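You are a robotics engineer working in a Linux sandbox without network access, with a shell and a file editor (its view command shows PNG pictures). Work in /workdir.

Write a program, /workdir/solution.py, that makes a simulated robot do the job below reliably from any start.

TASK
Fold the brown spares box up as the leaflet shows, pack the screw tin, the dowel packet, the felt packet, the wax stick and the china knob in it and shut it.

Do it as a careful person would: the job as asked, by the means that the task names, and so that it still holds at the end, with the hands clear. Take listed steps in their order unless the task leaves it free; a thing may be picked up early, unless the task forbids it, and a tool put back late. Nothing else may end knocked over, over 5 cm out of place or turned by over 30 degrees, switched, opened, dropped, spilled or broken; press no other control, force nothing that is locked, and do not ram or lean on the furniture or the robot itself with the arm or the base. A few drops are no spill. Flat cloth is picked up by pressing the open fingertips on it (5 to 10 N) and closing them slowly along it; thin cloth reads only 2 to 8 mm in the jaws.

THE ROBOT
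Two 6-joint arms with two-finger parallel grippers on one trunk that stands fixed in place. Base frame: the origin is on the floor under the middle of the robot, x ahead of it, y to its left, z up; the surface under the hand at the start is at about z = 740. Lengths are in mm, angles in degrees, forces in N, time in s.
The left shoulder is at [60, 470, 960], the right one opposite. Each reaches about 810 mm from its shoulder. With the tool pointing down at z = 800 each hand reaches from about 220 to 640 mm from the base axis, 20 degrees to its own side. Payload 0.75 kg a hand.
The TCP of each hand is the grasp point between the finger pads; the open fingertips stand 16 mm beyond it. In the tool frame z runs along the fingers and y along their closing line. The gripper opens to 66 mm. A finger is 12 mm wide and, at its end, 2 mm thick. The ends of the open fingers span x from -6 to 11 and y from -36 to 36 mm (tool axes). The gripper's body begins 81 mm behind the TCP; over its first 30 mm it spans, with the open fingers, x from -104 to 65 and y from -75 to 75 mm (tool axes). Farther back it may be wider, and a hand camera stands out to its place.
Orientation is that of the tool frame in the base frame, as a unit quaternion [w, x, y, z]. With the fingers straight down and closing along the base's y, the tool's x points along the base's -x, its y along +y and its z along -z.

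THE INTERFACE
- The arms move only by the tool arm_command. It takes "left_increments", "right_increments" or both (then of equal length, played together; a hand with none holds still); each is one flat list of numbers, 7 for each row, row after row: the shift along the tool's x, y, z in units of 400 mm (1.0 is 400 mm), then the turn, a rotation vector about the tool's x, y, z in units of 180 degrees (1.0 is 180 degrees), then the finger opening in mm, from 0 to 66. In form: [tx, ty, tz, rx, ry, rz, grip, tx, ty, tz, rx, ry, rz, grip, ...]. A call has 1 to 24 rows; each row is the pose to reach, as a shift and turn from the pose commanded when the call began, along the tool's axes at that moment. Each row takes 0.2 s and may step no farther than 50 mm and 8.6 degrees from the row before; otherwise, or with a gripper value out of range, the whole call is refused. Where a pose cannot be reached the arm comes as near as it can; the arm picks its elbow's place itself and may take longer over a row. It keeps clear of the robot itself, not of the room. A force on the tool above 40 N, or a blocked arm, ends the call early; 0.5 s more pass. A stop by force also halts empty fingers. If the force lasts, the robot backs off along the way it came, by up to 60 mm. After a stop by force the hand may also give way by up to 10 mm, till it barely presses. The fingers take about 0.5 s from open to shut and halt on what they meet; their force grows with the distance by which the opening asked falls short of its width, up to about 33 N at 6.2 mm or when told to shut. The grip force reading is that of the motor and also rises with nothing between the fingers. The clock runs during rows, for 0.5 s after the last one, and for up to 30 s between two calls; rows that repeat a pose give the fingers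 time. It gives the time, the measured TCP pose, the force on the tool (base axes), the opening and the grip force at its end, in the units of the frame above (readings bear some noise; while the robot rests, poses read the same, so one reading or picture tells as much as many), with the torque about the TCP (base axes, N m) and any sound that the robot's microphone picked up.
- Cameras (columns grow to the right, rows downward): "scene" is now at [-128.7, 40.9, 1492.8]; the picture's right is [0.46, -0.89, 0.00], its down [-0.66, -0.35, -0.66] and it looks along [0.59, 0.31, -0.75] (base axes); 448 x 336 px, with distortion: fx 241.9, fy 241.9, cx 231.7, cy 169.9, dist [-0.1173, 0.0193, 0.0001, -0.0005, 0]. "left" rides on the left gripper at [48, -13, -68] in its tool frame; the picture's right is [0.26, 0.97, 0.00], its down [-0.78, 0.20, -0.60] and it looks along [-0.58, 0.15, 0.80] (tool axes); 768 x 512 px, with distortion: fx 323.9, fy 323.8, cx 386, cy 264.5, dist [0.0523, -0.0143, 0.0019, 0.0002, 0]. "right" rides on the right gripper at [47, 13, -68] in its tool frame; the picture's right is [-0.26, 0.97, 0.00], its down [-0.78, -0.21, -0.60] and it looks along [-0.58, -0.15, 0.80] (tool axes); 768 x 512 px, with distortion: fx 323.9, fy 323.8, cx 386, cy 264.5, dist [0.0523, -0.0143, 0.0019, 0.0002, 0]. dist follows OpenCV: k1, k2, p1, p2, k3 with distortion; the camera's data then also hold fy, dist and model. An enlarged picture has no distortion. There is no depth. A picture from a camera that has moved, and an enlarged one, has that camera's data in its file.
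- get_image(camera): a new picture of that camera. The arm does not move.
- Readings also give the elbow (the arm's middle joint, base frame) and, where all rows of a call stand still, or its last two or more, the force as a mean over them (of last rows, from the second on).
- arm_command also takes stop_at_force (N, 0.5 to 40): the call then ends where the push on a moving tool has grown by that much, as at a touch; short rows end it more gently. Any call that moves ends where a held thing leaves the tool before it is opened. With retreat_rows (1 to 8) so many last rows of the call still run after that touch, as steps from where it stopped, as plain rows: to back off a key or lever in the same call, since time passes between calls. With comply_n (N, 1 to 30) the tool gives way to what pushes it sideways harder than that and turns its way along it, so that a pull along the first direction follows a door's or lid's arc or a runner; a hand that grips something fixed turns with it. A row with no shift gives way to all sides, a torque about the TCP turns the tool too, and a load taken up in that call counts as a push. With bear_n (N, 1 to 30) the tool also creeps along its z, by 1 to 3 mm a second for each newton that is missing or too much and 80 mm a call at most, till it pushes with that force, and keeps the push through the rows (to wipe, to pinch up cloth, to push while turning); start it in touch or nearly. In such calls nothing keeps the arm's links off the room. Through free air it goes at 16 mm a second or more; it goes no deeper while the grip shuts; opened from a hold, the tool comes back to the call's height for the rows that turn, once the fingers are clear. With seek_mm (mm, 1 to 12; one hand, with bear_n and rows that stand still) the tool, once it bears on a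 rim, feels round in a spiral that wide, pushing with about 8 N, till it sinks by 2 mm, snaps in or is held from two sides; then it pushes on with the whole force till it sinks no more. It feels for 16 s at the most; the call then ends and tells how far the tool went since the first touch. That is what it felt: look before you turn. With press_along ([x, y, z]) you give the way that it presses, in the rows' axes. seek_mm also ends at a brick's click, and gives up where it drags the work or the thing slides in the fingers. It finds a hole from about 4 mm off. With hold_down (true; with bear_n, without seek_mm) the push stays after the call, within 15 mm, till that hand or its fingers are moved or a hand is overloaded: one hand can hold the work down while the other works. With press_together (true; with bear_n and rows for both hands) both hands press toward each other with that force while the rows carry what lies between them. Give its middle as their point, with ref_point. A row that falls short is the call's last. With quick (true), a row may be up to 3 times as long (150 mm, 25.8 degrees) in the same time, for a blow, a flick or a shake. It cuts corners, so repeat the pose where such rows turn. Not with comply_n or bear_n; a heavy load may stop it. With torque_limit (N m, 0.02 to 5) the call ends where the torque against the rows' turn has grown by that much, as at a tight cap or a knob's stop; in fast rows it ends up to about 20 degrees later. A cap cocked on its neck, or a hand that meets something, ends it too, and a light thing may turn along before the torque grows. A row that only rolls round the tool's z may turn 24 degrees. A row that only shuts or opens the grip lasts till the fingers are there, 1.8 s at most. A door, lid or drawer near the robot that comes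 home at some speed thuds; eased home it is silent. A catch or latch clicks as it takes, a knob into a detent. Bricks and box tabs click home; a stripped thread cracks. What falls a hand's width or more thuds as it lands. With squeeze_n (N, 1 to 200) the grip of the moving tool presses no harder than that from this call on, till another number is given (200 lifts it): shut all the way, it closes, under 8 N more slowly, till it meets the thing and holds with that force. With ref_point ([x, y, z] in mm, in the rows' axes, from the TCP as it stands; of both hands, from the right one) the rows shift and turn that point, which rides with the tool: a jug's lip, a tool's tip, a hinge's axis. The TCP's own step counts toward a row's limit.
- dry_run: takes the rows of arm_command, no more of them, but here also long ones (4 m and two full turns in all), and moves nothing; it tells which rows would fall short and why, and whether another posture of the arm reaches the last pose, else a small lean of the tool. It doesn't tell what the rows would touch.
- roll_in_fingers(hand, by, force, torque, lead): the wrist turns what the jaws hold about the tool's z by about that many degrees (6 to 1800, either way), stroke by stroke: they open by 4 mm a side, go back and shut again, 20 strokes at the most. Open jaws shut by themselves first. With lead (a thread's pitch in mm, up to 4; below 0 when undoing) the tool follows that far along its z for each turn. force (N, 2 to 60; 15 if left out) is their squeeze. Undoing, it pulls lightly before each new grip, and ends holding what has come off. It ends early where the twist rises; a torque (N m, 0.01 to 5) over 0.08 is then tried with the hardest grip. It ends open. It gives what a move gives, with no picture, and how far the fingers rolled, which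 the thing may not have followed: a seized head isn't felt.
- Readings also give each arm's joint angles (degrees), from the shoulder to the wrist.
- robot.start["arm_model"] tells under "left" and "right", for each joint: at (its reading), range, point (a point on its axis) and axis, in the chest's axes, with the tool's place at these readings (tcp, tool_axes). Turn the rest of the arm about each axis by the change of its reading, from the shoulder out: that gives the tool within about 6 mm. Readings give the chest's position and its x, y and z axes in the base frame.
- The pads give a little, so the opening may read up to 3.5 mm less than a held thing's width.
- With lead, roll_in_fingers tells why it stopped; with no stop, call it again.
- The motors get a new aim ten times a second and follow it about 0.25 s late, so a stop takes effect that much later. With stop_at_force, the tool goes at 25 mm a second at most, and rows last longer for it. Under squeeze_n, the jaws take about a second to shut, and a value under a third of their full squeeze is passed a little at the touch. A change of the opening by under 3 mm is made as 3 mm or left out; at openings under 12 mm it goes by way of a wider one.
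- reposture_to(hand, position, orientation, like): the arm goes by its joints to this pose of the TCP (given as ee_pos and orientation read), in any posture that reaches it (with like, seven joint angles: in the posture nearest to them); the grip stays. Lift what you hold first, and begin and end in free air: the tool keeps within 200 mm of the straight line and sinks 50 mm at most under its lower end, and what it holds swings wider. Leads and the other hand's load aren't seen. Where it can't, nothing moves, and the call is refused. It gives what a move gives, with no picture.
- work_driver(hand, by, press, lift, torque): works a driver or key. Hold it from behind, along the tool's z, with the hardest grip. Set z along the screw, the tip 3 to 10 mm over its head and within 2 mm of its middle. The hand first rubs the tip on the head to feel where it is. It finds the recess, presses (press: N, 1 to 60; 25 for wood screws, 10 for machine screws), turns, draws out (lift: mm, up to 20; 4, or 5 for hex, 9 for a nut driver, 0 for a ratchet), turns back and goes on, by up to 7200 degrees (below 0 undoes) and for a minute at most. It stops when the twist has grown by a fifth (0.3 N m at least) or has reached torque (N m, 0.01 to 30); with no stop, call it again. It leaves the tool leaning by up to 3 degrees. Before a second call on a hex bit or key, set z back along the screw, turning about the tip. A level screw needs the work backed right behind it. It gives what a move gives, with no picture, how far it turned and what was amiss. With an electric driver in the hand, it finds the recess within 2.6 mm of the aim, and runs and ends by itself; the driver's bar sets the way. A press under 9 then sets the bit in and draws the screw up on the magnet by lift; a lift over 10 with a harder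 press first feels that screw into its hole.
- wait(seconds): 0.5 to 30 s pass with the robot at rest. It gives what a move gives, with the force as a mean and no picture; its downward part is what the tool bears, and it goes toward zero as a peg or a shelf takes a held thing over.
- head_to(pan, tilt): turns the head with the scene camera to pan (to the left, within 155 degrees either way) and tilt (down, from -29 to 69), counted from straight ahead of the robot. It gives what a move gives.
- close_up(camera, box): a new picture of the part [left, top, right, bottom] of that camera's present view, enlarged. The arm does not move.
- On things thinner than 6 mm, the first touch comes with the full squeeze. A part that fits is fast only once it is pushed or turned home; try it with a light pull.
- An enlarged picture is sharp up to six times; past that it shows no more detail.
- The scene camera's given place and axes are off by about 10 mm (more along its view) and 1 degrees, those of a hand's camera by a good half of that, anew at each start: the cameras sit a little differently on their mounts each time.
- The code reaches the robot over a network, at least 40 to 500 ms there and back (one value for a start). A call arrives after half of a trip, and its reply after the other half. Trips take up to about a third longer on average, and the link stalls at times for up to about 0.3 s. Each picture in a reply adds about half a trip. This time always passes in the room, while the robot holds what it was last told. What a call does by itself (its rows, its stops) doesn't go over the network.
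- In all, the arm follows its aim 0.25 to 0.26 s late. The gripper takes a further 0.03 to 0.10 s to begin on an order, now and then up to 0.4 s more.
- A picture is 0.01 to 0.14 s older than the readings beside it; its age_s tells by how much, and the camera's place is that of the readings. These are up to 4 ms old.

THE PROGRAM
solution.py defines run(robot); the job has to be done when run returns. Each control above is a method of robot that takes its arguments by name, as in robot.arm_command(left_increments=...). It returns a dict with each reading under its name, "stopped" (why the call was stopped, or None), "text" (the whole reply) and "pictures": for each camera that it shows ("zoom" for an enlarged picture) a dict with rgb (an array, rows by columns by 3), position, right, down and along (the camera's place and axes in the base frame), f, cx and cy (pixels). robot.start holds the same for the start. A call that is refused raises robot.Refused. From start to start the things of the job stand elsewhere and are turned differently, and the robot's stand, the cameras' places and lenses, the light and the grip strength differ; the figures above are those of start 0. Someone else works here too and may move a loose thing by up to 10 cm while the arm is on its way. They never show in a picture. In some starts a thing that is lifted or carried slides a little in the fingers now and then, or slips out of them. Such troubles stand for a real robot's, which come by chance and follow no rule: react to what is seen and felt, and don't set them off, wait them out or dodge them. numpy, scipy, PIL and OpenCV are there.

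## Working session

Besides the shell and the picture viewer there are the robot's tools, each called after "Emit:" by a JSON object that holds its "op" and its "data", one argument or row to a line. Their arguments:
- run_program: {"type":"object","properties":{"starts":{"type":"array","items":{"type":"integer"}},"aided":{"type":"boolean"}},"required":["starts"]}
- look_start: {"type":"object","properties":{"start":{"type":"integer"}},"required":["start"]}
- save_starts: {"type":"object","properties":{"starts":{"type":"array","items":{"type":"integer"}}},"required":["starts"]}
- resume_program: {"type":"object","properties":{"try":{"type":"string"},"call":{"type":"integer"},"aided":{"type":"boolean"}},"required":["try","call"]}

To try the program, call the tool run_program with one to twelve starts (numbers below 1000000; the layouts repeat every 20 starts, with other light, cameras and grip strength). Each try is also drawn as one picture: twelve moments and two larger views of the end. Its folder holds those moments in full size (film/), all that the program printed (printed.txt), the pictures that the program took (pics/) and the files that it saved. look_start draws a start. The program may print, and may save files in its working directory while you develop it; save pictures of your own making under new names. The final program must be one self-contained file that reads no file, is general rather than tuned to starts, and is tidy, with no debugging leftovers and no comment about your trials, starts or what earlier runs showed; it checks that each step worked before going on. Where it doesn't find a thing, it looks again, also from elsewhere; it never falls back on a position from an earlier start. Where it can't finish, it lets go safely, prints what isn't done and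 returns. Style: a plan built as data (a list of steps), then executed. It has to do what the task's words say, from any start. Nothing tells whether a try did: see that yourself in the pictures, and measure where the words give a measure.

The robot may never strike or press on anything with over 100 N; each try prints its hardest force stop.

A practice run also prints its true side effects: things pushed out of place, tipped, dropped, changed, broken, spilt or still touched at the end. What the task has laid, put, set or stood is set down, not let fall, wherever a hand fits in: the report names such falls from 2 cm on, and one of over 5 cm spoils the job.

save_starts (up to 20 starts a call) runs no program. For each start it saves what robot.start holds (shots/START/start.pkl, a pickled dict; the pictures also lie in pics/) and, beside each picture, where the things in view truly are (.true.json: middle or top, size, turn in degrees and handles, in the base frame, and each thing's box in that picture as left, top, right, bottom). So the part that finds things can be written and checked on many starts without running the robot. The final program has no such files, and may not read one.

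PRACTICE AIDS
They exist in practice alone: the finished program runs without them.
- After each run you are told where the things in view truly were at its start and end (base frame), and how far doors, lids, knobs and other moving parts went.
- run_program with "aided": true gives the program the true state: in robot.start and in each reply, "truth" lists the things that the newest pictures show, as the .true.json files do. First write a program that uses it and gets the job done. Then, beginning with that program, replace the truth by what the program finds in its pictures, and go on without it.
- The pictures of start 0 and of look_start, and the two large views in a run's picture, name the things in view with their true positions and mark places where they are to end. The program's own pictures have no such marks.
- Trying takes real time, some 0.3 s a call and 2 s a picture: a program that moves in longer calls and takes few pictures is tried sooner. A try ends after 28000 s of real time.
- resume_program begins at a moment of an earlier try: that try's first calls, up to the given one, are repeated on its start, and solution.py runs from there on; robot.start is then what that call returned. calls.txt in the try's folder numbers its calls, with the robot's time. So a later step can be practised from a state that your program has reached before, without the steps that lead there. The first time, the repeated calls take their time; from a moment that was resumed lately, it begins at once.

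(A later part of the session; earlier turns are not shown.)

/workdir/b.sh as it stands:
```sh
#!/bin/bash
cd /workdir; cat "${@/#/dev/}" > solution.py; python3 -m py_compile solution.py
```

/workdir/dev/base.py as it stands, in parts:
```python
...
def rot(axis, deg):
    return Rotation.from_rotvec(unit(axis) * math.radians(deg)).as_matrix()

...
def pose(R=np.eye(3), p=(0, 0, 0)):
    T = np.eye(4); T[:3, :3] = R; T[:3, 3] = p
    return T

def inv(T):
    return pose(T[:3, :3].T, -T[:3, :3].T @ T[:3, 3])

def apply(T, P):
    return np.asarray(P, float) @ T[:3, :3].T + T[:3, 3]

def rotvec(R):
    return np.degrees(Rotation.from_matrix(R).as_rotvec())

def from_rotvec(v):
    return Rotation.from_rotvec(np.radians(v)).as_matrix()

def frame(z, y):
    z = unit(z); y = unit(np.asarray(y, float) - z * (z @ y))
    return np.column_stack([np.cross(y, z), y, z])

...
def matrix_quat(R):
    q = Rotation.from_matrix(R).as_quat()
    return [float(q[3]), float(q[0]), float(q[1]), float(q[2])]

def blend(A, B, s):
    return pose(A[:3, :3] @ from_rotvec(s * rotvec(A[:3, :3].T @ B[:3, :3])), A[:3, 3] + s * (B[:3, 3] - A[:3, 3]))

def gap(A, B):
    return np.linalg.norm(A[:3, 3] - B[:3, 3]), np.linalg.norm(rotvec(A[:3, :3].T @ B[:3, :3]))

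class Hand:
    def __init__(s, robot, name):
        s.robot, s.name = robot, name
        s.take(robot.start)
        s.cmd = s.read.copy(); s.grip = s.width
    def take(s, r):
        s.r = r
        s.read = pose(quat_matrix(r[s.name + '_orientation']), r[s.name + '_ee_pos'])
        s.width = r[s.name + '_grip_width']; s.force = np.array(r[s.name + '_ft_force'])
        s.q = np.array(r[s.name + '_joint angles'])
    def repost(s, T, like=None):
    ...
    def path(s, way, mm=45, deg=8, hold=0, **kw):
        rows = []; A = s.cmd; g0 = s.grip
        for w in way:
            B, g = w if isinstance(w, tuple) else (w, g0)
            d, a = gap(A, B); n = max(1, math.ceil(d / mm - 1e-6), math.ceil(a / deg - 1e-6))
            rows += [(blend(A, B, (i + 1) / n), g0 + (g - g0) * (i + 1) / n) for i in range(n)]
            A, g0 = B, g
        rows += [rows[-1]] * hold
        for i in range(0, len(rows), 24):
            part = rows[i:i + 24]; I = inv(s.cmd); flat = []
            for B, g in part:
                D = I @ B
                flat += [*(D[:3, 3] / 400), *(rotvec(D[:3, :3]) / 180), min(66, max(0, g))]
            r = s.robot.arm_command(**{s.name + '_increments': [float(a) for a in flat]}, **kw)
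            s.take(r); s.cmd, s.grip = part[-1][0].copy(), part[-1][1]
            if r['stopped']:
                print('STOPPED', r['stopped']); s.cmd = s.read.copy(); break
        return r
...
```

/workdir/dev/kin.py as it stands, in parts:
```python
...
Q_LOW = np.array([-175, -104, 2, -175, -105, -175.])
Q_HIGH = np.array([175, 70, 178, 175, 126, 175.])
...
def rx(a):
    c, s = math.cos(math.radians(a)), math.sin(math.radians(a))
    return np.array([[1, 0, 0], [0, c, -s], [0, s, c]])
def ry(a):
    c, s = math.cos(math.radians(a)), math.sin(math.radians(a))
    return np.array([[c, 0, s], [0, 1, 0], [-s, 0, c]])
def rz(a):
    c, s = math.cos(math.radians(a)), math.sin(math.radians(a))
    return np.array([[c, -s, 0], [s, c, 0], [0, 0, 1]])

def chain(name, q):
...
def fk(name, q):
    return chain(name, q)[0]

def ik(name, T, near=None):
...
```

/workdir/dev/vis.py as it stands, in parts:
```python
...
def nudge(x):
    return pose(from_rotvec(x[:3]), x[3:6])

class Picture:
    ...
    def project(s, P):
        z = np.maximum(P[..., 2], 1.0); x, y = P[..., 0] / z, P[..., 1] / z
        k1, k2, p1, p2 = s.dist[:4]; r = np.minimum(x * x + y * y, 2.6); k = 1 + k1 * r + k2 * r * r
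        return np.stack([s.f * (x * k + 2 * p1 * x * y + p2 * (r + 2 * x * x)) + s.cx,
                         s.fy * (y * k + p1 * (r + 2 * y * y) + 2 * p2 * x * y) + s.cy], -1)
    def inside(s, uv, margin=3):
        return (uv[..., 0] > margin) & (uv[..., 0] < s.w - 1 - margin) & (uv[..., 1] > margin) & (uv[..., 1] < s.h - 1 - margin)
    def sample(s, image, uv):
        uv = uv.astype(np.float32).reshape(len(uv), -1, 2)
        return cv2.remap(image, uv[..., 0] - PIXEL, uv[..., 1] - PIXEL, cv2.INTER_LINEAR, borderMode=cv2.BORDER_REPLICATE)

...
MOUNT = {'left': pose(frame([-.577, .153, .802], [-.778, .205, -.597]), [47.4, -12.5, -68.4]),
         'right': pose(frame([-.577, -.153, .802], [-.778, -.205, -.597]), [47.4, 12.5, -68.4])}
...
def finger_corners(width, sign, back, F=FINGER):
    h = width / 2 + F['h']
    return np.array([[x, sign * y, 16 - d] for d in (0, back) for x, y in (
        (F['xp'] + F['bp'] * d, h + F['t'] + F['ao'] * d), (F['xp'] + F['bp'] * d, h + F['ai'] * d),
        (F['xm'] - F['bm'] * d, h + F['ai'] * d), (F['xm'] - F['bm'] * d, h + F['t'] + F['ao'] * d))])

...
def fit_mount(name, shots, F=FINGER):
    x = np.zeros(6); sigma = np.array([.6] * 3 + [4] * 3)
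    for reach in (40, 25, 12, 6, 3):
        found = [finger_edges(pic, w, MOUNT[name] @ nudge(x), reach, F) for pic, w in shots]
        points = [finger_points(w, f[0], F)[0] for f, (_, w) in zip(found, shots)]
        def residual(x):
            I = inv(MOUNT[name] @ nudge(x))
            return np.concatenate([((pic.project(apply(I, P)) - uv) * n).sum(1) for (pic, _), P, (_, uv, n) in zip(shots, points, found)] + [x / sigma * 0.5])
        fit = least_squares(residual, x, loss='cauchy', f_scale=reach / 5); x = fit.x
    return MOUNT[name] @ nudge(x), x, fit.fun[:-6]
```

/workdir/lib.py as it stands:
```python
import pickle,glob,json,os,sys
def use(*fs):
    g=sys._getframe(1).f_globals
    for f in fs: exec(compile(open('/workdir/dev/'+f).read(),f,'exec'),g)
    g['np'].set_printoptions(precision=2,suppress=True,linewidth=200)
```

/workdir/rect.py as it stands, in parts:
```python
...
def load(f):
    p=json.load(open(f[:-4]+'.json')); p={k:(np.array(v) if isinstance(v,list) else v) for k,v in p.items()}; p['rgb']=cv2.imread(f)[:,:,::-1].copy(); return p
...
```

View /workdir/v/m.png

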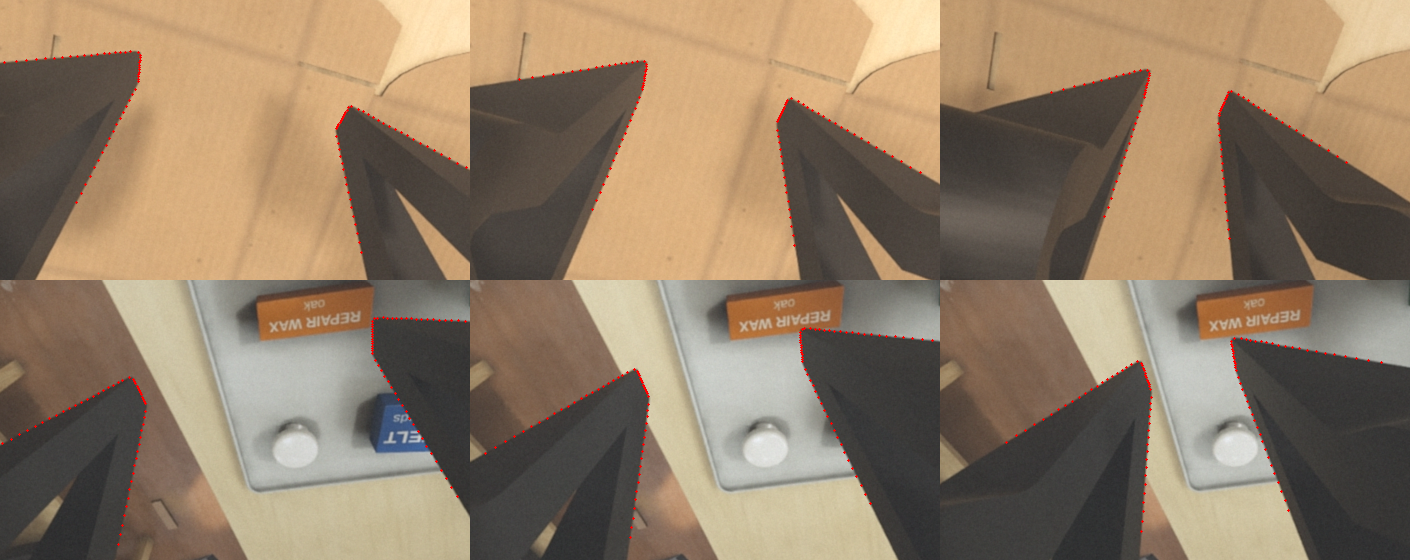

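```bash
cd /workdir; sed -i "s/^FINGER = .*/FINGER = dict(xp=8.4, xm=-1.7, t=1.63, bp=0.2, bm=0.356, ao=0.44, ai=0.098, h=0.04)/; s/sigma = np.array(\[.6\] \* 3 + \[4\] \* 3)/sigma = np.array([.4] * 3 + [4, 4, 10])/" dev/vis.py
cat > dev/box.py <<'E'

CARD = 2.8
TABLE = 740.0
def mirrored(half):
    return half + [(-u, v) for u, v in reversed(half)]
def flip(poly, su, sv):
    return [(su * u, sv * v) for u, v in poly]
EAR = [(98.5, 78.2), (150.7, 78.2), (150.7, 118), (141, 137.5), (98.5, 137.5)]
WING = [(92.3, 143), (98, 143), (110, 152), (122, 163), (132, 178), (141, 194), (141, 267), (95, 285), (92.3, 285)]
SIDE_WALL = [(96.4, -78.2), (151.7, -78.2), (151.7, 78.2), (96.4, 78.2)]
# name: parent, a point of the hinge, the way the panel points from it when flat, outline in the flat blank
PANELS = {
    'base': (None, None, None, mirrored([(96.4, -81.6), (96.4, 81.6)])),
    'left side': ('base', (-96.4, 0), (-1, 0), flip(SIDE_WALL, -1, 1)),
    'right side': ('base', (96.4, 0), (1, 0), SIDE_WALL),
    'left front ear': ('left side', (0, -78.2), (0, -1), flip(EAR, -1, -1)),
    'right front ear': ('right side', (0, -78.2), (0, -1), flip(EAR, 1, -1)),
    'left back ear': ('left side', (0, 78.2), (0, 1), flip(EAR, -1, 1)),
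    'right back ear': ('right side', (0, 78.2), (0, 1), EAR),
    'front wall': ('base', (0, -81.6), (0, -1), mirrored([(96.4, -81.6), (96.4, -136.6)])),
    'wall top': ('front wall', (0, -136.6), (0, -1), mirrored([(92, -136.6), (92, -143.4)])),
    'inner wall': ('wall top', (0, -143.4), (0, -1), mirrored([(92, -143.4), (89.5, -195), (70.5, -195), (69, -198), (37, -198), (35.5, -195)])),
    'back wall': ('base', (0, 81.6), (0, 1), mirrored([(96.4, 81.6), (96.4, 136.4)])),
    'lid': ('back wall', (0, 136.4), (0, 1), mirrored([(92.3, 136.4), (92.3, 290)])),
    'left lid wing': ('lid', (-92.3, 0), (-1, 0), flip(WING, -1, 1)),
    'right lid wing': ('lid', (92.3, 0), (1, 0), WING),
    'lid flap': ('lid', (0, 290), (0, 1), mirrored([(89, 290), (80, 339)])),
}
NAMES = list(PANELS)

def panel_poses(angles):
    """Where each panel's flat coordinates go in the box's frame."""
    T = {'base': np.eye(4)}
    for name in NAMES[1:]:
        parent, at, way, _ = PANELS[name]
        a = angles.get(name, 0.0)
        R = ry(-way[0] * a) if way[0] else rx(way[1] * a); p = np.array([*at, 0.0])
        T[name] = T[parent] @ pose(R, p - R @ p)
    return T

def outline_samples(step=4.0):
    """Points on the cut edges: panel, edge number, place, direction and outward normal."""
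    rows = []; edge = 0
    polys = {n: np.array(PANELS[n][3], np.float32) for n in NAMES}
    for k, name in enumerate(NAMES):
        poly = polys[name]
        for a, b in zip(poly, np.roll(poly, -1, 0)):
            length = np.linalg.norm(b - a); d = (b - a) / length; n = np.array([d[1], -d[0]])
            if cv2.pointPolygonTest(poly, tuple(map(float, (a + b) / 2 + 0.3 * n)), False) > 0: n = -n
            count = int(round(length / step)); edge += 1
            for f in (np.arange(count) + 0.5) / max(count, 1):
                p = a + (b - a) * f
                near = [o for o in NAMES if o != name and cv2.pointPolygonTest(polys[o], tuple(map(float, p + 0.5 * n)), False) > 0]
                if not near: rows.append((k, edge, *p, *d, *n))
    return np.array(rows)
OUTLINE = outline_samples()

def in_polygon(poly, P):
    a = np.asarray(poly, float); b = np.roll(a, -1, 0); x, y = P[:, :1], P[:, 1:2]
    cross = ((a[:, 1] > y) != (b[:, 1] > y)) & (x < a[:, 0] + (y - a[:, 1]) * (b[:, 0] - a[:, 0]) / (b[:, 1] - a[:, 1] + 1e-9))
    return cross.sum(1) % 2 == 1

def depth_along(T, rays):
    """For rays from the camera: the multiple of each ray at which it first meets a panel, and that panel."""
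    best = np.full(len(rays), np.inf); which = np.full(len(rays), -1)
    for k, name in enumerate(NAMES):
        I = inv(T[name]); o = I[:3, 3]; d = rays @ I[:3, :3].T
        s = -o[2] / (d[:, 2] + 1e-9)
        hit = (s > 0) & (s < best) & in_polygon(PANELS[name][3], o[:2] + s[:, None] * d[:, :2])
        best[hit] = s[hit]; which[hit] = k
    return best, which

def finger_mask(pic, mount, width):
    mask = np.zeros((pic.h, pic.w), np.uint8); I = inv(mount)
    for sign in (-1, 1):
        for C in (finger_corners(width, sign, 55), np.array([[x, sign * (width / 2 + y), z] for x, z in ((22, -36), (30, -48), (-24, -40), (-28, -60), (26, -58)) for y in (4, 27)])):
            P = apply(I, np.concatenate([C + (C[j] - C) * f for j in range(len(C)) for f in (0, .25, .5)]))
            P = P[P[:, 2] > 8]
            cv2.fillConvexPoly(mask, cv2.convexHull(np.clip(pic.project(P), -2000, 2000).astype(np.int32)), 1)
    dark = cv2.morphologyEx((pic.rgb.max(2) < 75).astype(np.uint8), cv2.MORPH_OPEN, np.ones((5, 5), np.uint8))
    return cv2.dilate(mask | dark, np.ones((9, 9), np.uint8))
E
cat > t3.py <<'E'
from lib import *; use('base.py','kin.py','vis.py','box.py')
def pic(e): return Picture({**e['pic'],'rgb':cv2.imdecode(e['pic']['rgb'],1)})
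TR={13:(463.3,361.9,.37),1:(451.2,395.7,5.94),2:(431.8,387.2,-4.68)}
S=OUTLINE
slit=((abs(abs(S[:,2])-97.5)<2)&(abs(S[:,3])<138))|((S[:,0]==11)&(S[:,3]<143))
S=S[~slit]
def pts(C,S):
    o=inv(C)[:3,3]; vis=((o[:2]-S[:,2:4])*S[:,6:8]).sum(1)>0
    return np.c_[S[:,2:4],np.where(vis,-CARD/2,CARD/2)]
def fitflat(p,C0,mask):
    # C0: box in camera
    x=np.zeros(6); chroma=(p.log[...,2]-0.4*p.log[...,0]).astype('f4'); chroma=cv2.GaussianBlur(chroma,(0,0),1.5)
    gx=cv2.Sobel(chroma,cv2.CV_32F,1,0)/8; gy=cv2.Sobel(chroma,cv2.CV_32F,0,1)/8; m=np.hypot(gx,gy); k=(1-mask)/np.maximum(m,.02)
    G=np.dstack([cv2.GaussianBlur(gx*k,(0,0),3),cv2.GaussianBlur(gy*k,(0,0),3)])
    best=(-1,)
    for a in (-6,-3,0,3,6):
      for sc in (-15,0,15):
        C=pose(rz(a),(0,0,sc))@C0; P=pts(C,S); Pc=apply(C,P); uv=p.project(Pc); n=p.project(apply(C,P+np.c_[S[:,6:8],0*S[:,0]]*.2))-uv; t=p.project(apply(C,P+np.c_[S[:,4:6],0*S[:,0]]*.2))-uv
        nn=np.stack([t[:,1],-t[:,0]],1); nn/=np.linalg.norm(nn,axis=1)[:,None]; nn*=np.sign((nn*n).sum(1))[:,None]
        ok=p.inside(uv,-30)&(Pc[:,2]>20); sh=np.stack(np.meshgrid(np.arange(-60,61,3),np.arange(-60,61,3)),-1).reshape(-1,2)
        U=uv[ok][:,None]+sh; g=p.sample(G,U)*p.inside(U)[...,None]; sc_=(g*nn[ok][:,None]).sum((0,2)); j=sc_.argmax()
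        if sc_[j]>best[0]: best=(sc_[j],pose(from_rotvec(np.degrees([-sh[j,1]/p.f,sh[j,0]/p.f,0])*.85))@C)
    C1=best[1]
    for reach in (14,9,6,4,3):
        C=nudge(x)@C1; P=pts(C,S); Pc=apply(C,P); uv=p.project(Pc); n=p.project(apply(C,P+np.c_[S[:,6:8],0*S[:,0]]*.2))-uv; t=p.project(apply(C,P+np.c_[S[:,4:6],0*S[:,0]]*.2))-uv
        nn=np.stack([t[:,1],-t[:,0]],1); nn/=np.linalg.norm(nn,axis=1)[:,None]; nn*=np.sign((nn*n).sum(1))[:,None]
        st=np.arange(-reach-1,reach+1.1,.5); U=uv[:,None]+nn[:,None]*st[:,None]
        line=p.sample(p.log,U).mean(2); sl=gaussian_filter1d(line,1.5,axis=1,order=1)*2; sl[(p.sample(mask,U)>0)|~p.inside(U)]=0
        k=sl[:,1:-1].argmax(1)+1; i=np.flatnonzero((sl.max(1)>.015)&(Pc[:,2]>20)&(k>1)&(k<len(st)-2)&(p.sample(mask,uv)[:,0]==0))
        a,b,c=sl[i,k[i]-1],sl[i,k[i]],sl[i,k[i]+1]; tgt=uv[i]+nn[i]*(st[k[i]]+.25*(a-c)/np.minimum(a-2*b+c,-1e-6))[:,None]
        f=lambda x:np.r_[((p.project(apply(nudge(x)@C1,P[i]))-tgt)*nn[i]).sum(1),x/[2,2,2,10,10,10]]
        r=least_squares(f,x,loss='cauchy',f_scale=reach/4); x=r.x
    return nudge(x)@C1,(i,P[i],tgt,nn[i]),r.fun[:-6]
if __name__=='__main__':
  out=[]; ims=[]
  for s in (13,1,2):
    log=pickle.load(open(f'runs/007_start{s}/log.pkl','rb'))
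    M,x,r=fit_mount('left',[(pic(e),w) for e,w in zip(log[:3],(66,45,25))]); print(x)
    B=pose(rz(TR[s][2]),(*TR[s][:2],741.4))
    for e in log[12:]:
        p=pic(e); read=p.given@inv(MOUNT['left']); mask=finger_mask(p,M,66)
        C,ob,res=fitflat(p,inv(read@M)@B,mask); true=B@inv(C)@inv(M)
        print(s,ik('left',read).round(0),len(res),np.median(abs(res)).round(2),true[:3,3]-read[:3,3],rotvec(true[:3,:3]@read[:3,:3].T))
        out.append(dict(s=s,read=read,cmd=e['cmd'],C=C,ob=ob,M=M,B=B,pic={k:getattr(p,k) for k in('f','fy','cx','cy','dist')},med=np.median(abs(res))))
        im=p.rgb.copy(); im[mask>0]//=2
        for u in p.project(apply(C,pts(C,S))): cv2.circle(im,tuple(np.clip(np.round(u),-99,999).astype(int)),1,(255,0,0),-1)
        ims.append(im)
  pickle.dump(out,open('flat.pkl','wb'))
  cv2.imwrite('v/m.png',np.vstack([np.hstack(ims[k:k+2]) for k in (0,2)])[:,:,::-1])
E
time python3 t3.py | head -48
```

```text
[ 0.04  0.23 -0.46 -2.49  2.13 -7.02]
13 [  8.  17.  97. -13.  71.  25.] 141 0.22 [-7.43 -0.18  2.03] [-2.87  0.5   1.15]
13 [ 35.  40.  81. -25.  88.  33.] 198 0.27 [-2.41  1.99 -0.86] [-1.48  2.34  2.76]
13 [  -2.    3.  117.    2.   48. -149.] 193 0.33 [-2.08 -0.63 -0.18] [-2.68  0.55  2.17]
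13 [  2.  18. 106.  -4.  61.  -5.] 116 0.21 [-6.34 -0.28  2.18] [-2.8   0.23  1.38]
13 [ 12.  18. 102.  -0.  62.  -1.] 89 0.22 [1.02 2.37 1.14] [-2.52  1.82  1.87]
13 [  51.   40.   88.  -45.   75. -144.] 221 0.54 [-7.48 12.75 -5.76] [-0.39  2.04  2.1 ]
13 [ 26.  27. 101. -37.  64. 130.] 167 0.32 [-4.36  3.66 -2.7 ] [-1.34  1.85  2.95]
13 [ 41.  11. 106. -33.  75. -22.] 203 0.27 [-5.58  5.41 -4.67] [-1.15  1.93  2.15]
13 [ 25.   8. 104.  -0.  74.  24.] 290 0.43 [-2.22  1.55  0.76] [-2.3   1.81  1.97]
13 [-43.  22. 115.  43.  69. -71.] 168 0.19 [0.76 0.96 9.99] [-1.81 -1.68  3.12]
13 [ 14.  -7. 124.   2.  46. -68.] 165 0.25 [-0.88  4.61 -1.05] [-2.84  1.27  1.3 ]
13 [  1.  15.  92.   3.  79. -87.] 194 0.37 [-1.27 -7.22  2.34] [-2.25  0.63  1.52]
13 [  18.   13.  100.   -5.   67. -115.] 159 0.43 [-1.26 -1.01  0.54] [-1.99  1.88  1.59]
13 [ -4.  19.  89.  -1.  70. -97.] 230 0.36 [-0.55 -3.99  2.02] [-2.56  0.51  1.39]
13 [ 21.  13. 103. -19.  71. -53.] 199 0.34 [-4.67 -4.66 -2.51] [-1.21  1.44  2.38]
13 [-11.   8. 100.   1.  65. -99.] 244 0.3 [ 0.09 -3.65  2.03] [-2.68  0.18  1.33]
13 [  1.  -0. 114.   7.  56.  93.] 201 0.35 [ 2.19 -3.15  2.18] [-2.45  1.44  1.88]
13 [ -14.   23.   88.   25.   82. -164.] 210 0.29 [ 5.23 -3.47  6.73] [-2.79  0.17  1.  ]
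13 [ 23.  32.  74.  -5.  94. 122.] 171 0.21 [-0.29 -1.4   2.36] [-2.32  2.18  1.66]
13 [17. 19. 96.  2. 69. 97.] 205 0.33 [-0.98 -1.1   1.38] [-2.2  1.7  1.9]
13 [ 15.   3. 103.  -1.  71. -76.] 170 0.23 [-1.93 -4.63  0.28] [-1.98  1.4   1.49]
13 [ -18.   20.   94.   23.   75. -127.] 207 0.21 [ 2.72 -2.41  5.83] [-2.89 -0.4   1.5 ]
[  0.33   0.77   0.11   1.81  -3.14 -12.98]
1 [  35.   20.  117.  -47.   58. -153.] 193 0.32 [  2.91 -13.86   1.85] [ 1.17 -0.53 -4.4 ]
1 [  -5.   11.  113.   -2.   61. -154.] 122 0.22 [ 3.11 -1.59  3.04] [ 3.22 -0.46 -4.04]
1 [ -1.  -5. 114.   2.  77.   9.] 250 0.47 [-0.03 -0.63  1.43] [ 3.51 -1.25 -2.79]
1 [-34.  21. 122.  57.  51. -63.] 135 0.23 [-12.78  -3.25  -4.75] [ 4.03 -0.39 -3.02]
1 [ -25.   46.   69.   14.  101. -129.] 225 0.25 [-4.56  2.66 -3.45] [ 2.89 -0.56 -2.87]
1 [ -22.   26.   91.   12.   68. -121.] 243 0.24 [-2.03  2.15  1.08] [ 3.55 -0.39 -3.39]
1 [ -0.  10. 103.  -5.  69. 105.] 192 0.35 [ 2.77 -1.76  2.95] [ 3.24 -0.69 -3.28]
1 [ -22.   23.   89.   16.   79. -107.] 244 0.27 [-3.5   1.58 -0.39] [ 3.7  -0.66 -2.94]
1 [   1.    9.  104.    0.   68. -147.] 210 0.28 [ 0.74 -1.36  1.81] [ 3.24 -1.16 -3.44]
1 [  -4.   20.   96.    8.   64. -102.] 164 0.3 [-0.08 -3.65 -0.07] [ 3.57 -1.17 -3.42]
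1 [-15.  23.  80.  10. 104. -19.] 323 0.32 [-1.71 -0.49 -1.01] [ 3.58 -0.72 -2.46]
1 [ 17.  14.  95.  -1.  69. 108.] 232 0.28 [-0.18 -2.99  1.08] [ 2.58 -2.05 -3.36]
1 [ 23.  11. 116. -12.  54. -63.] 142 0.28 [ 0.85 -3.8   1.21] [ 1.54 -2.02 -3.61]
1 [ -4.  20.  95.   0.  65. 151.] 201 0.42 [-1.34 -2.49  2.67] [ 3.44 -1.4  -3.89]
1 [-20.  18.  97.  33.  82.  66.] 220 0.42 [-3.29 -0.98 -4.58] [ 3.98 -0.23 -2.69]
1 [ 18.   1. 108. -13.  73.  30.] 222 0.55 [ 0.48 -4.4   1.46] [ 2.82 -2.02 -3.23]
1 [ 28.   3. 109. -16.  78.  40.] 247 0.43 [ 0.42 -4.54  0.38] [ 2.17 -2.35 -3.3 ]
1 [ -16.  -10.  123.    4.   54. -116.] 258 0.29 [-1.67 -0.48  4.41] [ 4.04 -0.47 -3.19]
1 [ 26.  12. 106. -11.  68.  39.] 232 0.36 [ 0.68 -2.75  0.28] [ 1.81 -2.23 -3.45]
1 [   5.   22.   96.    5.   63. -133.] 169 0.4 [-0.91 -1.75 -0.58] [ 2.75 -1.68 -3.28]
1 [-19.  15. 102.  10.  66. 139.] 167 0.28 [ 0.38 -0.7   2.15] [ 4.04 -0.06 -3.74]
1 [ -14.   12.  113.    9.   63. -111.] 217 0.3 [-1.5   1.93  0.15] [ 3.07 -0.78 -3.72]
[  0.03   0.1   -0.65   5.04  -3.16 -12.79]
2 [ -1.  23.  92.   9.  70. 138.] 158 0.24 [-1.52 -2.04  0.36] [ 4.61  1.19 -1.7 ]
real	0m28.331s
user	0m28.726s
sys	0m1.175s
```

```bash
cd /workdir; cat > t4.py <<'E'
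from t3 import *
D=[d for d in pickle.load(open('flat.pkl','rb')) if d['med']<.6]
class Cm(Picture):
    def __init__(s,d): s.__dict__.update(d)
for d in D: d['p']=Cm(d['pic']); d['q']=ik('left',d['read'])
# outline offsets: per edge a shift and a slope (mirror symmetric)
key=lambda r:(NAMES[int(r[0])].replace('left ','').replace('right ','').replace('front ear','ear').replace('back ear','ear'),round(abs(S[S[:,1]==r[1],2].mean()),1),round(abs(S[S[:,1]==r[1],3].mean()),1))
K=[key(r) for r in S]; keys=sorted(set(K)); ki=np.array([keys.index(k) for k in K])
along=np.zeros(len(S))
for e in set(S[:,1]):
    m=S[:,1]==e; c=S[m,2:4].mean(0); d=S[m,2:4]-c; a=np.abs(S[m,2:4]); ax=np.argmax(np.abs(S[m,4:6][0]))
    along[m]=(a[:,ax]-a[:,ax].mean())/25 if abs(c[ax])>1 else 0
off=np.zeros(2*len(keys)); 
def moved(off): return np.c_[S[:,6:8]*(off[ki]+off[len(keys)+ki]*along)[:,None],0*along]
def res(d,C,mv):
    i,P,tg,n=d['ob']; return ((d['p'].project(apply(C,P+mv[i]))-tg)*n).sum(1)
from scipy.sparse import lil_matrix
n=len(off); rows=sum(len(d['ob'][0]) for d in D)+n; J=lil_matrix((rows,n+6*len(D)),dtype=int); J[:,:n]=1; a=0
for j,d in enumerate(D): b=a+len(d['ob'][0]); J[a:b,n+6*j:n+6*j+6]=1; a=b
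pri=np.array([8 if k[0]=='side' else .7 for k in keys]*2)
def f(v):
    mv=moved(v[:n]); return np.concatenate([res(d,nudge(v[n+6*j:n+6*j+6])@d['C'],mv) for j,d in enumerate(D)]+[v[:n]*pri])
r=least_squares(f,np.zeros(n+6*len(D)),jac_sparsity=J,loss='soft_l1',f_scale=.4,max_nfev=25,x_scale='jac')
print(np.median(abs(r.fun)))
for j,k in enumerate(keys): print(k,r.x[j].round(2),r.x[len(keys)+j].round(2))
for j,d in enumerate(D): d['C']=nudge(r.x[n+6*j:n+6*j+6])@d['C']; d['mv']=moved(r.x[:n]); del d['p']
pickle.dump(D,open('flat2.pkl','wb'))
E
time python3 t4.py
cat > t5.py <<'E'
from t3 import *
D=pickle.load(open('flat2.pkl','rb'))
def grav(q):
    T,P,A=chain('left',q); m=[(P[1]*.5+P[2]*.5,.8,1),(P[2]*.5+P[3]*.5,.7,2),(P[3]*.6+T[:3,3]*.4,.8,5)]
    return np.array([sum(np.cross(p-P[j],[0,0,-9.81*w])@A[j]/1000 for p,w,l in m if l>=j) for j in range(6)])
for s in (13,1,2):
    E=[d for d in D if d['s']==s]
    for d in E: d['g']=grav(d['q']); d['lag']=ik('left',d['cmd'])-d['q']
    for mode in (0,1,2,3):
        def f(v):
            out=[]
            for d in E:
                T=pose(rz(v[15]),v[6:9]+[450,380,0]-rz(v[15])@[450,380,0])@fk('left',d['q']+v[:6]+(mode>0)*v[16:22]*d['g']+(mode>1)*v[22:28]*np.sign(d['lag']))@nudge(v[9:15])
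                true=d['B']@inv(d['C'])@inv(d['M']); out+=[true[:3,3]-T[:3,3],rotvec(true[:3,:3]@T[:3,:3].T)*3]
            return np.concatenate(out+[v[:6]/5,v[6:9]/(20 if mode<3 else .5),v[9:12]/.5,v[12:15]/1,[v[15]/.1],v[16:]/2])
        r=least_squares(f,np.zeros(28),loss='soft_l1'); e=r.fun[:6*len(E)].reshape(-1,6)
        print(s,mode,'rms',np.median(abs(e),0)*1.48,'off',r.x[:6],r.x[6:9],r.x[9:15],r.x[16:22],r.x[22:])
print(np.array([d['lag'] for d in E])[:10])
E
python3 t5.py
```

```text
0.10583578999349141
('back wall', np.float64(0.0), np.float64(136.4)) 1.48 0.0
('ear', np.float64(119.8), np.float64(137.5)) 0.97 0.16
('ear', np.float64(145.8), np.float64(127.8)) -0.63 0.05
('ear', np.float64(150.7), np.float64(98.1)) -0.87 0.04
('front wall', np.float64(0.0), np.float64(136.6)) 1.19 0.0
('inner wall', np.float64(0.0), np.float64(195.0)) 1.79 0.0
('inner wall', np.float64(36.2), np.float64(196.5)) 0.43 0.0
('inner wall', np.float64(53.0), np.float64(198.0)) 1.79 -0.01
('inner wall', np.float64(69.8), np.float64(196.5)) 0.81 0.0
('inner wall', np.float64(80.0), np.float64(195.0)) 1.83 0.03
('inner wall', np.float64(90.8), np.float64(169.2)) 1.61 -0.16
('lid', np.float64(0.0), np.float64(290.0)) 0.38 0.0
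('lid', np.float64(92.3), np.float64(288.0)) 0.62 0.0
('lid flap', np.float64(0.0), np.float64(339.0)) -2.04 0.0
('lid flap', np.float64(84.5), np.float64(314.5)) -2.87 -1.53
('lid wing', np.float64(93.7), np.float64(285.0)) -1.06 0.0
('lid wing', np.float64(95.2), np.float64(143.0)) -0.36 0.0
('lid wing', np.float64(104.0), np.float64(147.5)) 0.64 3.29
('lid wing', np.float64(116.0), np.float64(157.5)) 0.6 -2.76
('lid wing', np.float64(118.0), np.float64(276.0)) -2.27 -0.05
('lid wing', np.float64(127.0), np.float64(170.5)) -0.58 -0.52
('lid wing', np.float64(136.5), np.float64(186.0)) -1.36 -1.34
('lid wing', np.float64(141.0), np.float64(230.5)) -1.75 -0.02
('side', np.float64(151.7), np.float64(0.0)) 0.01 0.0
('wall top', np.float64(92.0), np.float64(140.0)) 1.77 -0.31
13 0 rms [0.67 0.63 0.43 0.49 0.4  0.26] off [-0.75 -0.27  0.51  3.12  0.61 -0.29] [4.   3.88 0.62] [-0.02 -0.08  0.   -0.31  0.03 -0.26] [0. 0. 0. 0. 0. 0.] [0. 0. 0. 0. 0. 0.]
13 1 rms [0.65 0.6  0.5  0.46 0.34 0.26] off [-0.73 -0.27  0.76  3.12  0.65 -0.28] [4.05 3.98 0.11] [-0.01 -0.08  0.   -0.33  0.   -0.44] [-0.   -0.   -0.09 -0.08 -0.1   0.  ] [0. 0. 0. 0. 0. 0.]
13 2 rms [0.49 0.57 0.49 0.45 0.43 0.26] off [-0.72 -0.16  1.02  3.13  0.67 -0.27] [ 4.24  4.1  -0.32] [-0.01 -0.08  0.   -0.33  0.01 -0.69] [ 0.   -0.03 -0.16 -0.04  0.05  0.  ] [-0.    0.02 -0.05  0.01 -0.   -0.01]
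13 3 rms [0.5  0.54 0.61 0.39 0.53 0.26] off [-1.31  0.25  0.46  3.13  0.79 -0.44] [1.45 0.28 0.1 ] [-0.01 -0.09  0.   -0.37  0.07 -0.22] [-0.   -0.06 -0.13 -0.29 -0.06 -0.  ] [-0.03 -0.04 -0.04  0.03 -0.01 -0.03]
1 0 rms [0.37 0.47 0.55 0.56 0.4  0.16] off [ 0.96  0.21 -0.28 -2.96 -1.34 -1.2 ] [-6.45 -1.75 -0.05] [-0.01 -0.06  0.01 -0.07  0.2  -0.72] [0. 0. 0. 0. 0. 0.] [0. 0. 0. 0. 0. 0.]
1 1 rms [0.36 0.41 0.46 0.39 0.28 0.11] off [ 0.95  0.37 -0.48 -2.95 -1.41 -1.21] [-6.25 -1.83  1.  ] [-0.01 -0.08  0.01 -0.07  0.22 -0.16] [-0.   -0.03  0.09  0.81  0.13  0.  ] [0. 0. 0. 0. 0. 0.]
1 2 rms [0.36 0.38 0.48 0.38 0.25 0.11] off [ 0.96  0.36 -0.52 -2.94 -1.42 -1.2 ] [-6.37 -1.82  1.06] [-0.   -0.1   0.01 -0.1   0.17 -0.26] [ 0.   -0.03  0.1   0.68  0.2  -0.  ] [-0.03 -0.06  0.01 -0.03  0.03 -0.02]
1 3 rms [0.33 0.5  0.41 0.47 0.3  0.12] off [ 1.18 -0.13 -0.15 -2.93 -1.47 -1.16] [-4.23 -0.23  0.  ] [-0.01 -0.1   0.01 -0.04  0.07 -0.85] [-0.    0.01  0.1   0.94  0.25 -0.  ] [-0.01  0.02  0.01 -0.04  0.04 -0.02]
2 0 rms [0.24 0.54 0.33 0.37 0.42 0.25] off [ 1.1   0.14 -0.09 -4.1   1.21  1.44] [ 3.93 -4.22  0.86] [ 0.01 -0.18 -0.01  0.07  0.06  0.16] [0. 0. 0. 0. 0. 0.] [0. 0. 0. 0. 0. 0.]
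2 1 rms [0.26 0.61 0.3  0.36 0.26 0.27] off [ 1.13 -0.03  0.01 -4.12  1.16  1.49] [ 4.55 -4.17  0.81] [ 0.01 -0.17 -0.01  0.08  0.04  0.09] [ 0.    0.01  0.02  0.51 -0.38  0.  ] [0. 0. 0. 0. 0. 0.]
2 2 rms [0.25 0.54 0.31 0.34 0.29 0.29] off [ 1.13 -0.    0.05 -4.13  1.14  1.5 ] [ 4.47 -4.15  0.9 ] [ 0.02 -0.16 -0.01  0.11  0.01  0.04] [ 0.    0.01  0.    0.76 -0.37  0.  ] [-0.01 -0.02  0.    0.04  0.01  0.01]
2 3 rms [0.23 0.64 0.23 0.39 0.45 0.39] off [ 1.48  0.52 -0.43 -4.1   1.31  1.54] [ 2.92 -1.15  0.11] [ 0.02 -0.17 -0.01  0.12  0.05 -0.54] [ 0.   -0.03 -0.01  0.15 -0.28  0.  ] [-0.04 -0.03  0.01  0.02  0.    0.02]
[[-0.19 -0.19 -0.8   0.22 -0.11  0.12]
 [ 0.   -1.77 -0.03 -0.25 -0.21  0.16]
 [-0.18 -0.15 -0.88  0.16  0.28 -0.21]
 [ 0.16 -2.02  0.05 -0.29  0.33  0.4 ]
 [ 0.12 -0.06 -1.08 -0.04  0.55 -0.17]
 [-0.11 -1.89 -0.1  -0.   -0.02  0.25]
 [ 0.08 -0.02 -0.89  0.05  0.25 -0.42]
 [ 0.07  0.06 -0.96 -0.18  0.47  0.4 ]
 [-0.07 -2.28 -1.    0.03  0.14  0.27]
 [-0.34 -1.61  0.07  0.48 -0.1  -0.6 ]]
real	0m7.067s
user	0m9.875s
sys	0m0.173s
```

```bash
cd /workdir; python3 - <<'E'
s=open('dev/box.py').read()
s=s.replace("EAR = [(98.5, 78.2), (150.7, 78.2), (150.7, 118), (141, 137.5), (98.5, 137.5)]","EAR = [(99.3, 78.2), (149.9, 78.2), (149.9, 118), (140.5, 138.4), (99.3, 138.4)]")
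s=s.replace("WING = [(92.3, 143), (98, 143), (110, 152), (122, 163), (132, 178), (141, 194), (141, 267), (95, 285), (92.3, 285)]","WING = [(92.3, 143), (97.5, 143), (110.5, 150.5), (122, 163), (131.5, 178), (139.3, 194.5), (139.3, 265.2), (94, 283), (92.3, 283)]")
s=s.replace("[(92, -136.6), (92, -143.4)]","[(93.8, -136.6), (93.8, -143.4)]").replace("[(92, -143.4), (89.5, -195), (70.5, -195), (69, -198), (37, -198), (35.5, -195)]","[(93.8, -143.4), (91, -196.8), (71.2, -196.8), (69.7, -199.8), (36.6, -199.8), (35, -196.8)]")
s=s.replace("[(89, 290), (80, 339)]","[(87.6, 290), (75.8, 337)]")
open('dev/box.py','w').write(s)
s=open('dev/base.py').read(); open('dev/base.py','w').write(s[:s.index('class Hand')])
E
cat > dev/arm.py <<'E'

SAG = np.array([0, -1.05, -0.47, 0, 0.15, 0])
DRAG = np.array([0.15, 0.95, 0.48, 0.22, 0.28, 0.28])
LOG = []

class Arm:
    def __init__(s, robot, name):
        s.robot, s.name = robot, name
        s.offset, s.shift, s.mount = np.zeros(6), np.zeros(3), MOUNT[name]
        s.way = np.zeros(6); s.trim = np.zeros(6)
        s.take(robot.start)
        s.sent = s.q.copy(); s.aim_q = s.q.copy(); s.grip = s.width
    def take(s, r):
        s.r = r
        if s.name + '_ee_pos' not in r: return
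        q = np.delete(r[s.name + '_joint angles'], 2); T, P, A = chain(s.name, q)
        J = np.cross(A, T[:3, 3] - P).T * math.pi / 180
        s.q = q + J.T @ np.linalg.solve(J @ J.T + 16 * np.eye(3), np.array(r[s.name + '_ee_pos']) - T[:3, 3])
        s.width = r[s.name + '_grip_width']; s.force = np.array(r[s.name + '_ft_force'])
    def true(s, q):
        T = fk(s.name, q + s.offset); T[:3, 3] += s.shift
        return T
    @property
    def now(s): return s.true(s.q)
    @property
    def aim(s): return s.true(s.aim_q)
    def joints(s, T, near=None):
        q = ik(s.name, pose(T[:3, :3], T[:3, 3] - s.shift), None if near is None else near + s.offset)
        return None if q is None else q - s.offset
    def repost(s, T, q=None):
        q = s.joints(T) if q is None else q
        way = np.sign(q - s.q); sent = q + SAG + DRAG * way; C = fk(s.name, sent)
        r = s.robot.reposture_to(hand=s.name, position=[float(a) for a in C[:3, 3]], orientation=matrix_quat(C[:3, :3]), like=[float(a) for a in np.insert(sent, 2, 0)])
        s.sent, s.aim_q, s.way, s.trim = sent, q, way, np.zeros(6); s.take(r)
        return r
    def send(s, rows, **kw):
        for i in range(0, len(rows), 24):
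            part = rows[i:i + 24]; I = inv(fk(s.name, s.sent)); flat = []
            for sent, g in part:
                D = I @ fk(s.name, sent)
                flat += [*(D[:3, 3] / 400), *(rotvec(D[:3, :3]) / 180), min(66, max(0, g))]
            r = s.robot.arm_command(**{s.name + '_increments': [float(a) for a in flat]}, **kw)
            s.take(r); s.sent, s.grip = part[-1]
            if r['stopped']:
                print('STOPPED', r['stopped']); s.sent = s.q.copy(); s.aim_q = s.q.copy(); break
        LOG.append((s.sent.copy(), s.q.copy(), s.way.copy(), s.aim_q.copy(), s.force.copy(), r[s.name + '_ft_torque']))
        return r
    def path(s, points, mm=25, deg=6.5, hold=1, **kw):
        rows = []; A, g0, q, anchor = s.aim, s.grip, s.aim_q, s.aim_q.copy()
        for w in points:
            B, g = w if isinstance(w, tuple) else (w, g0)
            d, a = gap(A, B); n = max(1, math.ceil(d / mm - 1e-6), math.ceil(a / deg - 1e-6))
            for i in range(1, n + 1):
                q = s.joints(blend(A, B, i / n), q)
                moved = np.abs(q - anchor) > 0.08
                s.way = np.where(moved, np.sign(q - anchor), s.way); anchor = np.where(moved, q, anchor)
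                rows.append((q + SAG + DRAG * s.way + s.trim, g0 + (g - g0) * i / n))
            A, g0 = B, g
        s.aim_q = q
        return s.send(rows + [rows[-1]] * hold, **kw)
    def go(s, T, grip=None, **kw):
        return s.path([(T, s.grip if grip is None else grip)], **kw)
    def error(s):
        return s.now[:3, 3] - s.aim[:3, 3], rotvec(s.now[:3, :3] @ s.aim[:3, :3].T)

CAL = {13: ([-0.75, -0.27, 0.51, 3.12, 0.61, -0.29], [4, 3.9, .6], [0.04, 0.23, -0.46, -2.49, 2.13, -7.02], (463.3, 361.9, .37)),
       1: ([0.96, 0.21, -0.28, -2.96, -1.34, -1.2], [-6.45, -1.75, 0], [0.33, 0.77, 0.11, 1.81, -3.14, -12.98], (451.2, 395.7, 5.94)),
       2: ([1.1, 0.14, -0.09, -4.1, 1.21, 1.44], [3.93, -4.22, .86], [0.03, 0.1, -0.65, 5.04, -3.16, -12.79], (431.8, 387.2, -4.68))}
def setup(robot, start):
    np.set_printoptions(precision=1, suppress=True, linewidth=200)
    L = Arm(robot, 'left'); o, sh, m, b = CAL[start]
    L.offset, L.shift, L.mount = np.array(o), np.array(sh), MOUNT['left'] @ nudge(np.array(m))
    return L, pose(rz(b[2]), (b[0], b[1], 741.4))
DOWN = frame(-Z, Y)
E
cat > dev/e1.py <<'E'
import pickle
def run(robot):
    L,B=setup(robot,1); rng=np.random.default_rng(0)
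    L.repost(pose(DOWN,(430,400,860)))
    n=0
    while n<24:
        Rt=rot(rz(rng.uniform(0,360))@X,rng.uniform(0,35))@rz(rng.uniform(-90,90))@DOWN
        T=pose(Rt,(rng.uniform(300,540),rng.uniform(200,600),rng.uniform(800,880))); q=L.joints(T)
        if q is None or (q<Q_LOW+10).any() or (q>Q_HIGH-10).any() or abs(q[4])<25: continue
        if apply(T,[[x,y,z] for x in(-104,65) for y in(-75,75) for z in(-81,-150)])[:,0].max()>640: continue
        n+=1; L.go(T)
        for k in range(4):
            s=[20,8,3,1.5][k]; L.go(pose(from_rotvec(rng.normal(0,s/6,3))@L.aim[:3,:3],L.aim[:3,3]+rng.normal(0,s/1.7,3)),mm=6,hold=[0,1,3][n%3])
    pickle.dump(LOG,open('log.pkl','wb'))
E
./b.sh base.py kin.py vis.py box.py arm.py e1.py
```

```text
(no output)
```

Emit:
{"op": "run_program", "data": {
  "starts": [1],
  "aided": true
}}

```text
start 1: the program ran to its end; ended at 209 s after 122 calls; force stops 0; side effects: none; picture: runs/008_start1/film.png
truly, at the start (base frame, mm): brown spares box middle [451.0, 396.0, 741.0], turned 6.0 degrees; screw tin middle [453.0, 96.0, 753.0], turned -96.0 degrees; brown spares box inside top [451.0, 397.0, 743.0], turned 6.0 degrees; dowel packet middle [359.0, 80.0, 753.0], turned -90.0 degrees; felt packet middle [442.0, 12.0, 752.0], turned -104.0 degrees; wax stick middle [347.0, -35.0, 752.0], turned -101.0 degrees; china knob middle [437.0, -66.0, 756.0], turned -96.0 degrees; flat grey tray middle [399.0, 18.0, 745.0], turned -96.0 degrees; brown spares box inner wall middle [469.0, 226.0, 741.0], turned to -0.0 degrees (shut 90.0, open 0.0); brown spares box left front ear middle [339.0, 276.0, 741.0], turned to -0.0 degrees (shut 90.0, open 0.0); brown spares box wall top middle [466.0, 256.0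, 741.0], turned to -0.0 degrees (shut 90.0, open 0.0); brown spares box left side middle [328.0, 383.0, 741.0], turned to 0.0 degrees (shut 90.0, open 0.0); brown spares box front wall middle [463.0, 287.0, 741.0], turned to -0.0 degrees (shut 90.0, open 0.0); brown spares box left back ear middle [317.0, 490.0, 741.0], turned to 0.0 degrees (shut 90.0, open 0.0)
truly, at the end (base frame, mm): brown spares box middle [451.0, 396.0, 741.0], turned 6.0 degrees; screw tin middle [453.0, 96.0, 753.0], turned -96.0 degrees; brown spares box inside top [451.0, 397.0, 743.0], turned 6.0 degrees; dowel packet middle [359.0, 80.0, 753.0], turned -90.0 degrees; felt packet middle [442.0, 12.0, 752.0], turned -104.0 degrees; wax stick middle [347.0, -35.0, 752.0], turned -101.0 degrees; china knob middle [437.0, -66.0, 756.0], turned -96.0 degrees; brown spares box left back ear middle [317.0, 490.0, 741.0], turned to 0.0 degrees (shut 90.0, open 0.0); brown spares box left lid wing middle [316.0, 599.0, 741.0], turned to 0.0 degrees (shut 90.0, open 0.0); brown spares box back wall middle [440.0, 504.0, 741.0], turned to -0.0 degrees (shut 90.0, open 0.0); brown spares box lid middle [429.0, 608.0, 741.0], turned to 0.0 degrees (shut 90.0, open 0.0); brown spares box left side middle [328.0, 383.0, 741.0], turned to 0.0 degrees (shut 90.0, open 0.0); brown spares box lid flap middle [419.0, 707.0, 741.0], turned to 0.0 degrees (shut 90.0, open 0.0); brown spares box right lid wing middle [541.0, 623.0, 741.0], turned to 0.0 degrees (shut 90.0, open 0.0); flat grey tray middle [399.0, 18.0, 745.0], turned -96.0 degrees; brown spares box right back ear middle [564.0, 515.0, 741.0], turned to 0.0 degrees (shut 90.0, open 0.0)
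truly, parts that move: brown spares box inner wall turns from 90 (shut) to 0 (open) degrees: -0 at the start, -0 to -0 on the way, -0 at the end; brown spares box left front ear turns from 90 (shut) to 0 (open) degrees: -0 at the start, -0 to -0 on the way, -0 at the end; brown spares box wall top turns from 90 (shut) to 0 (open) degrees: -0 at the start, -0 to -0 on the way, -0 at the end; brown spares box left side turns from 90 (shut) to 0 (open) degrees: 0 at the start, 0 to 0 on the way, 0 at the end; brown spares box front wall turns from 90 (shut) to 0 (open) degrees: -0 at the start, -0 to -0 on the way, -0 at the end; brown spares box left back ear turns from 90 (shut) to 0 (open) degrees: 0 at the start, 0 to 0 on the way, 0 at the end; brown spares box back wall turns from 90 (shut) to 0 (open) degrees: -0 at the start, -0 to -0 on the way, -0 at the end; brown spares box right side turns from 90 (shut) to 0 (open) degrees: 0 at the start, 0 to 0 on the way, 0 at the end
```

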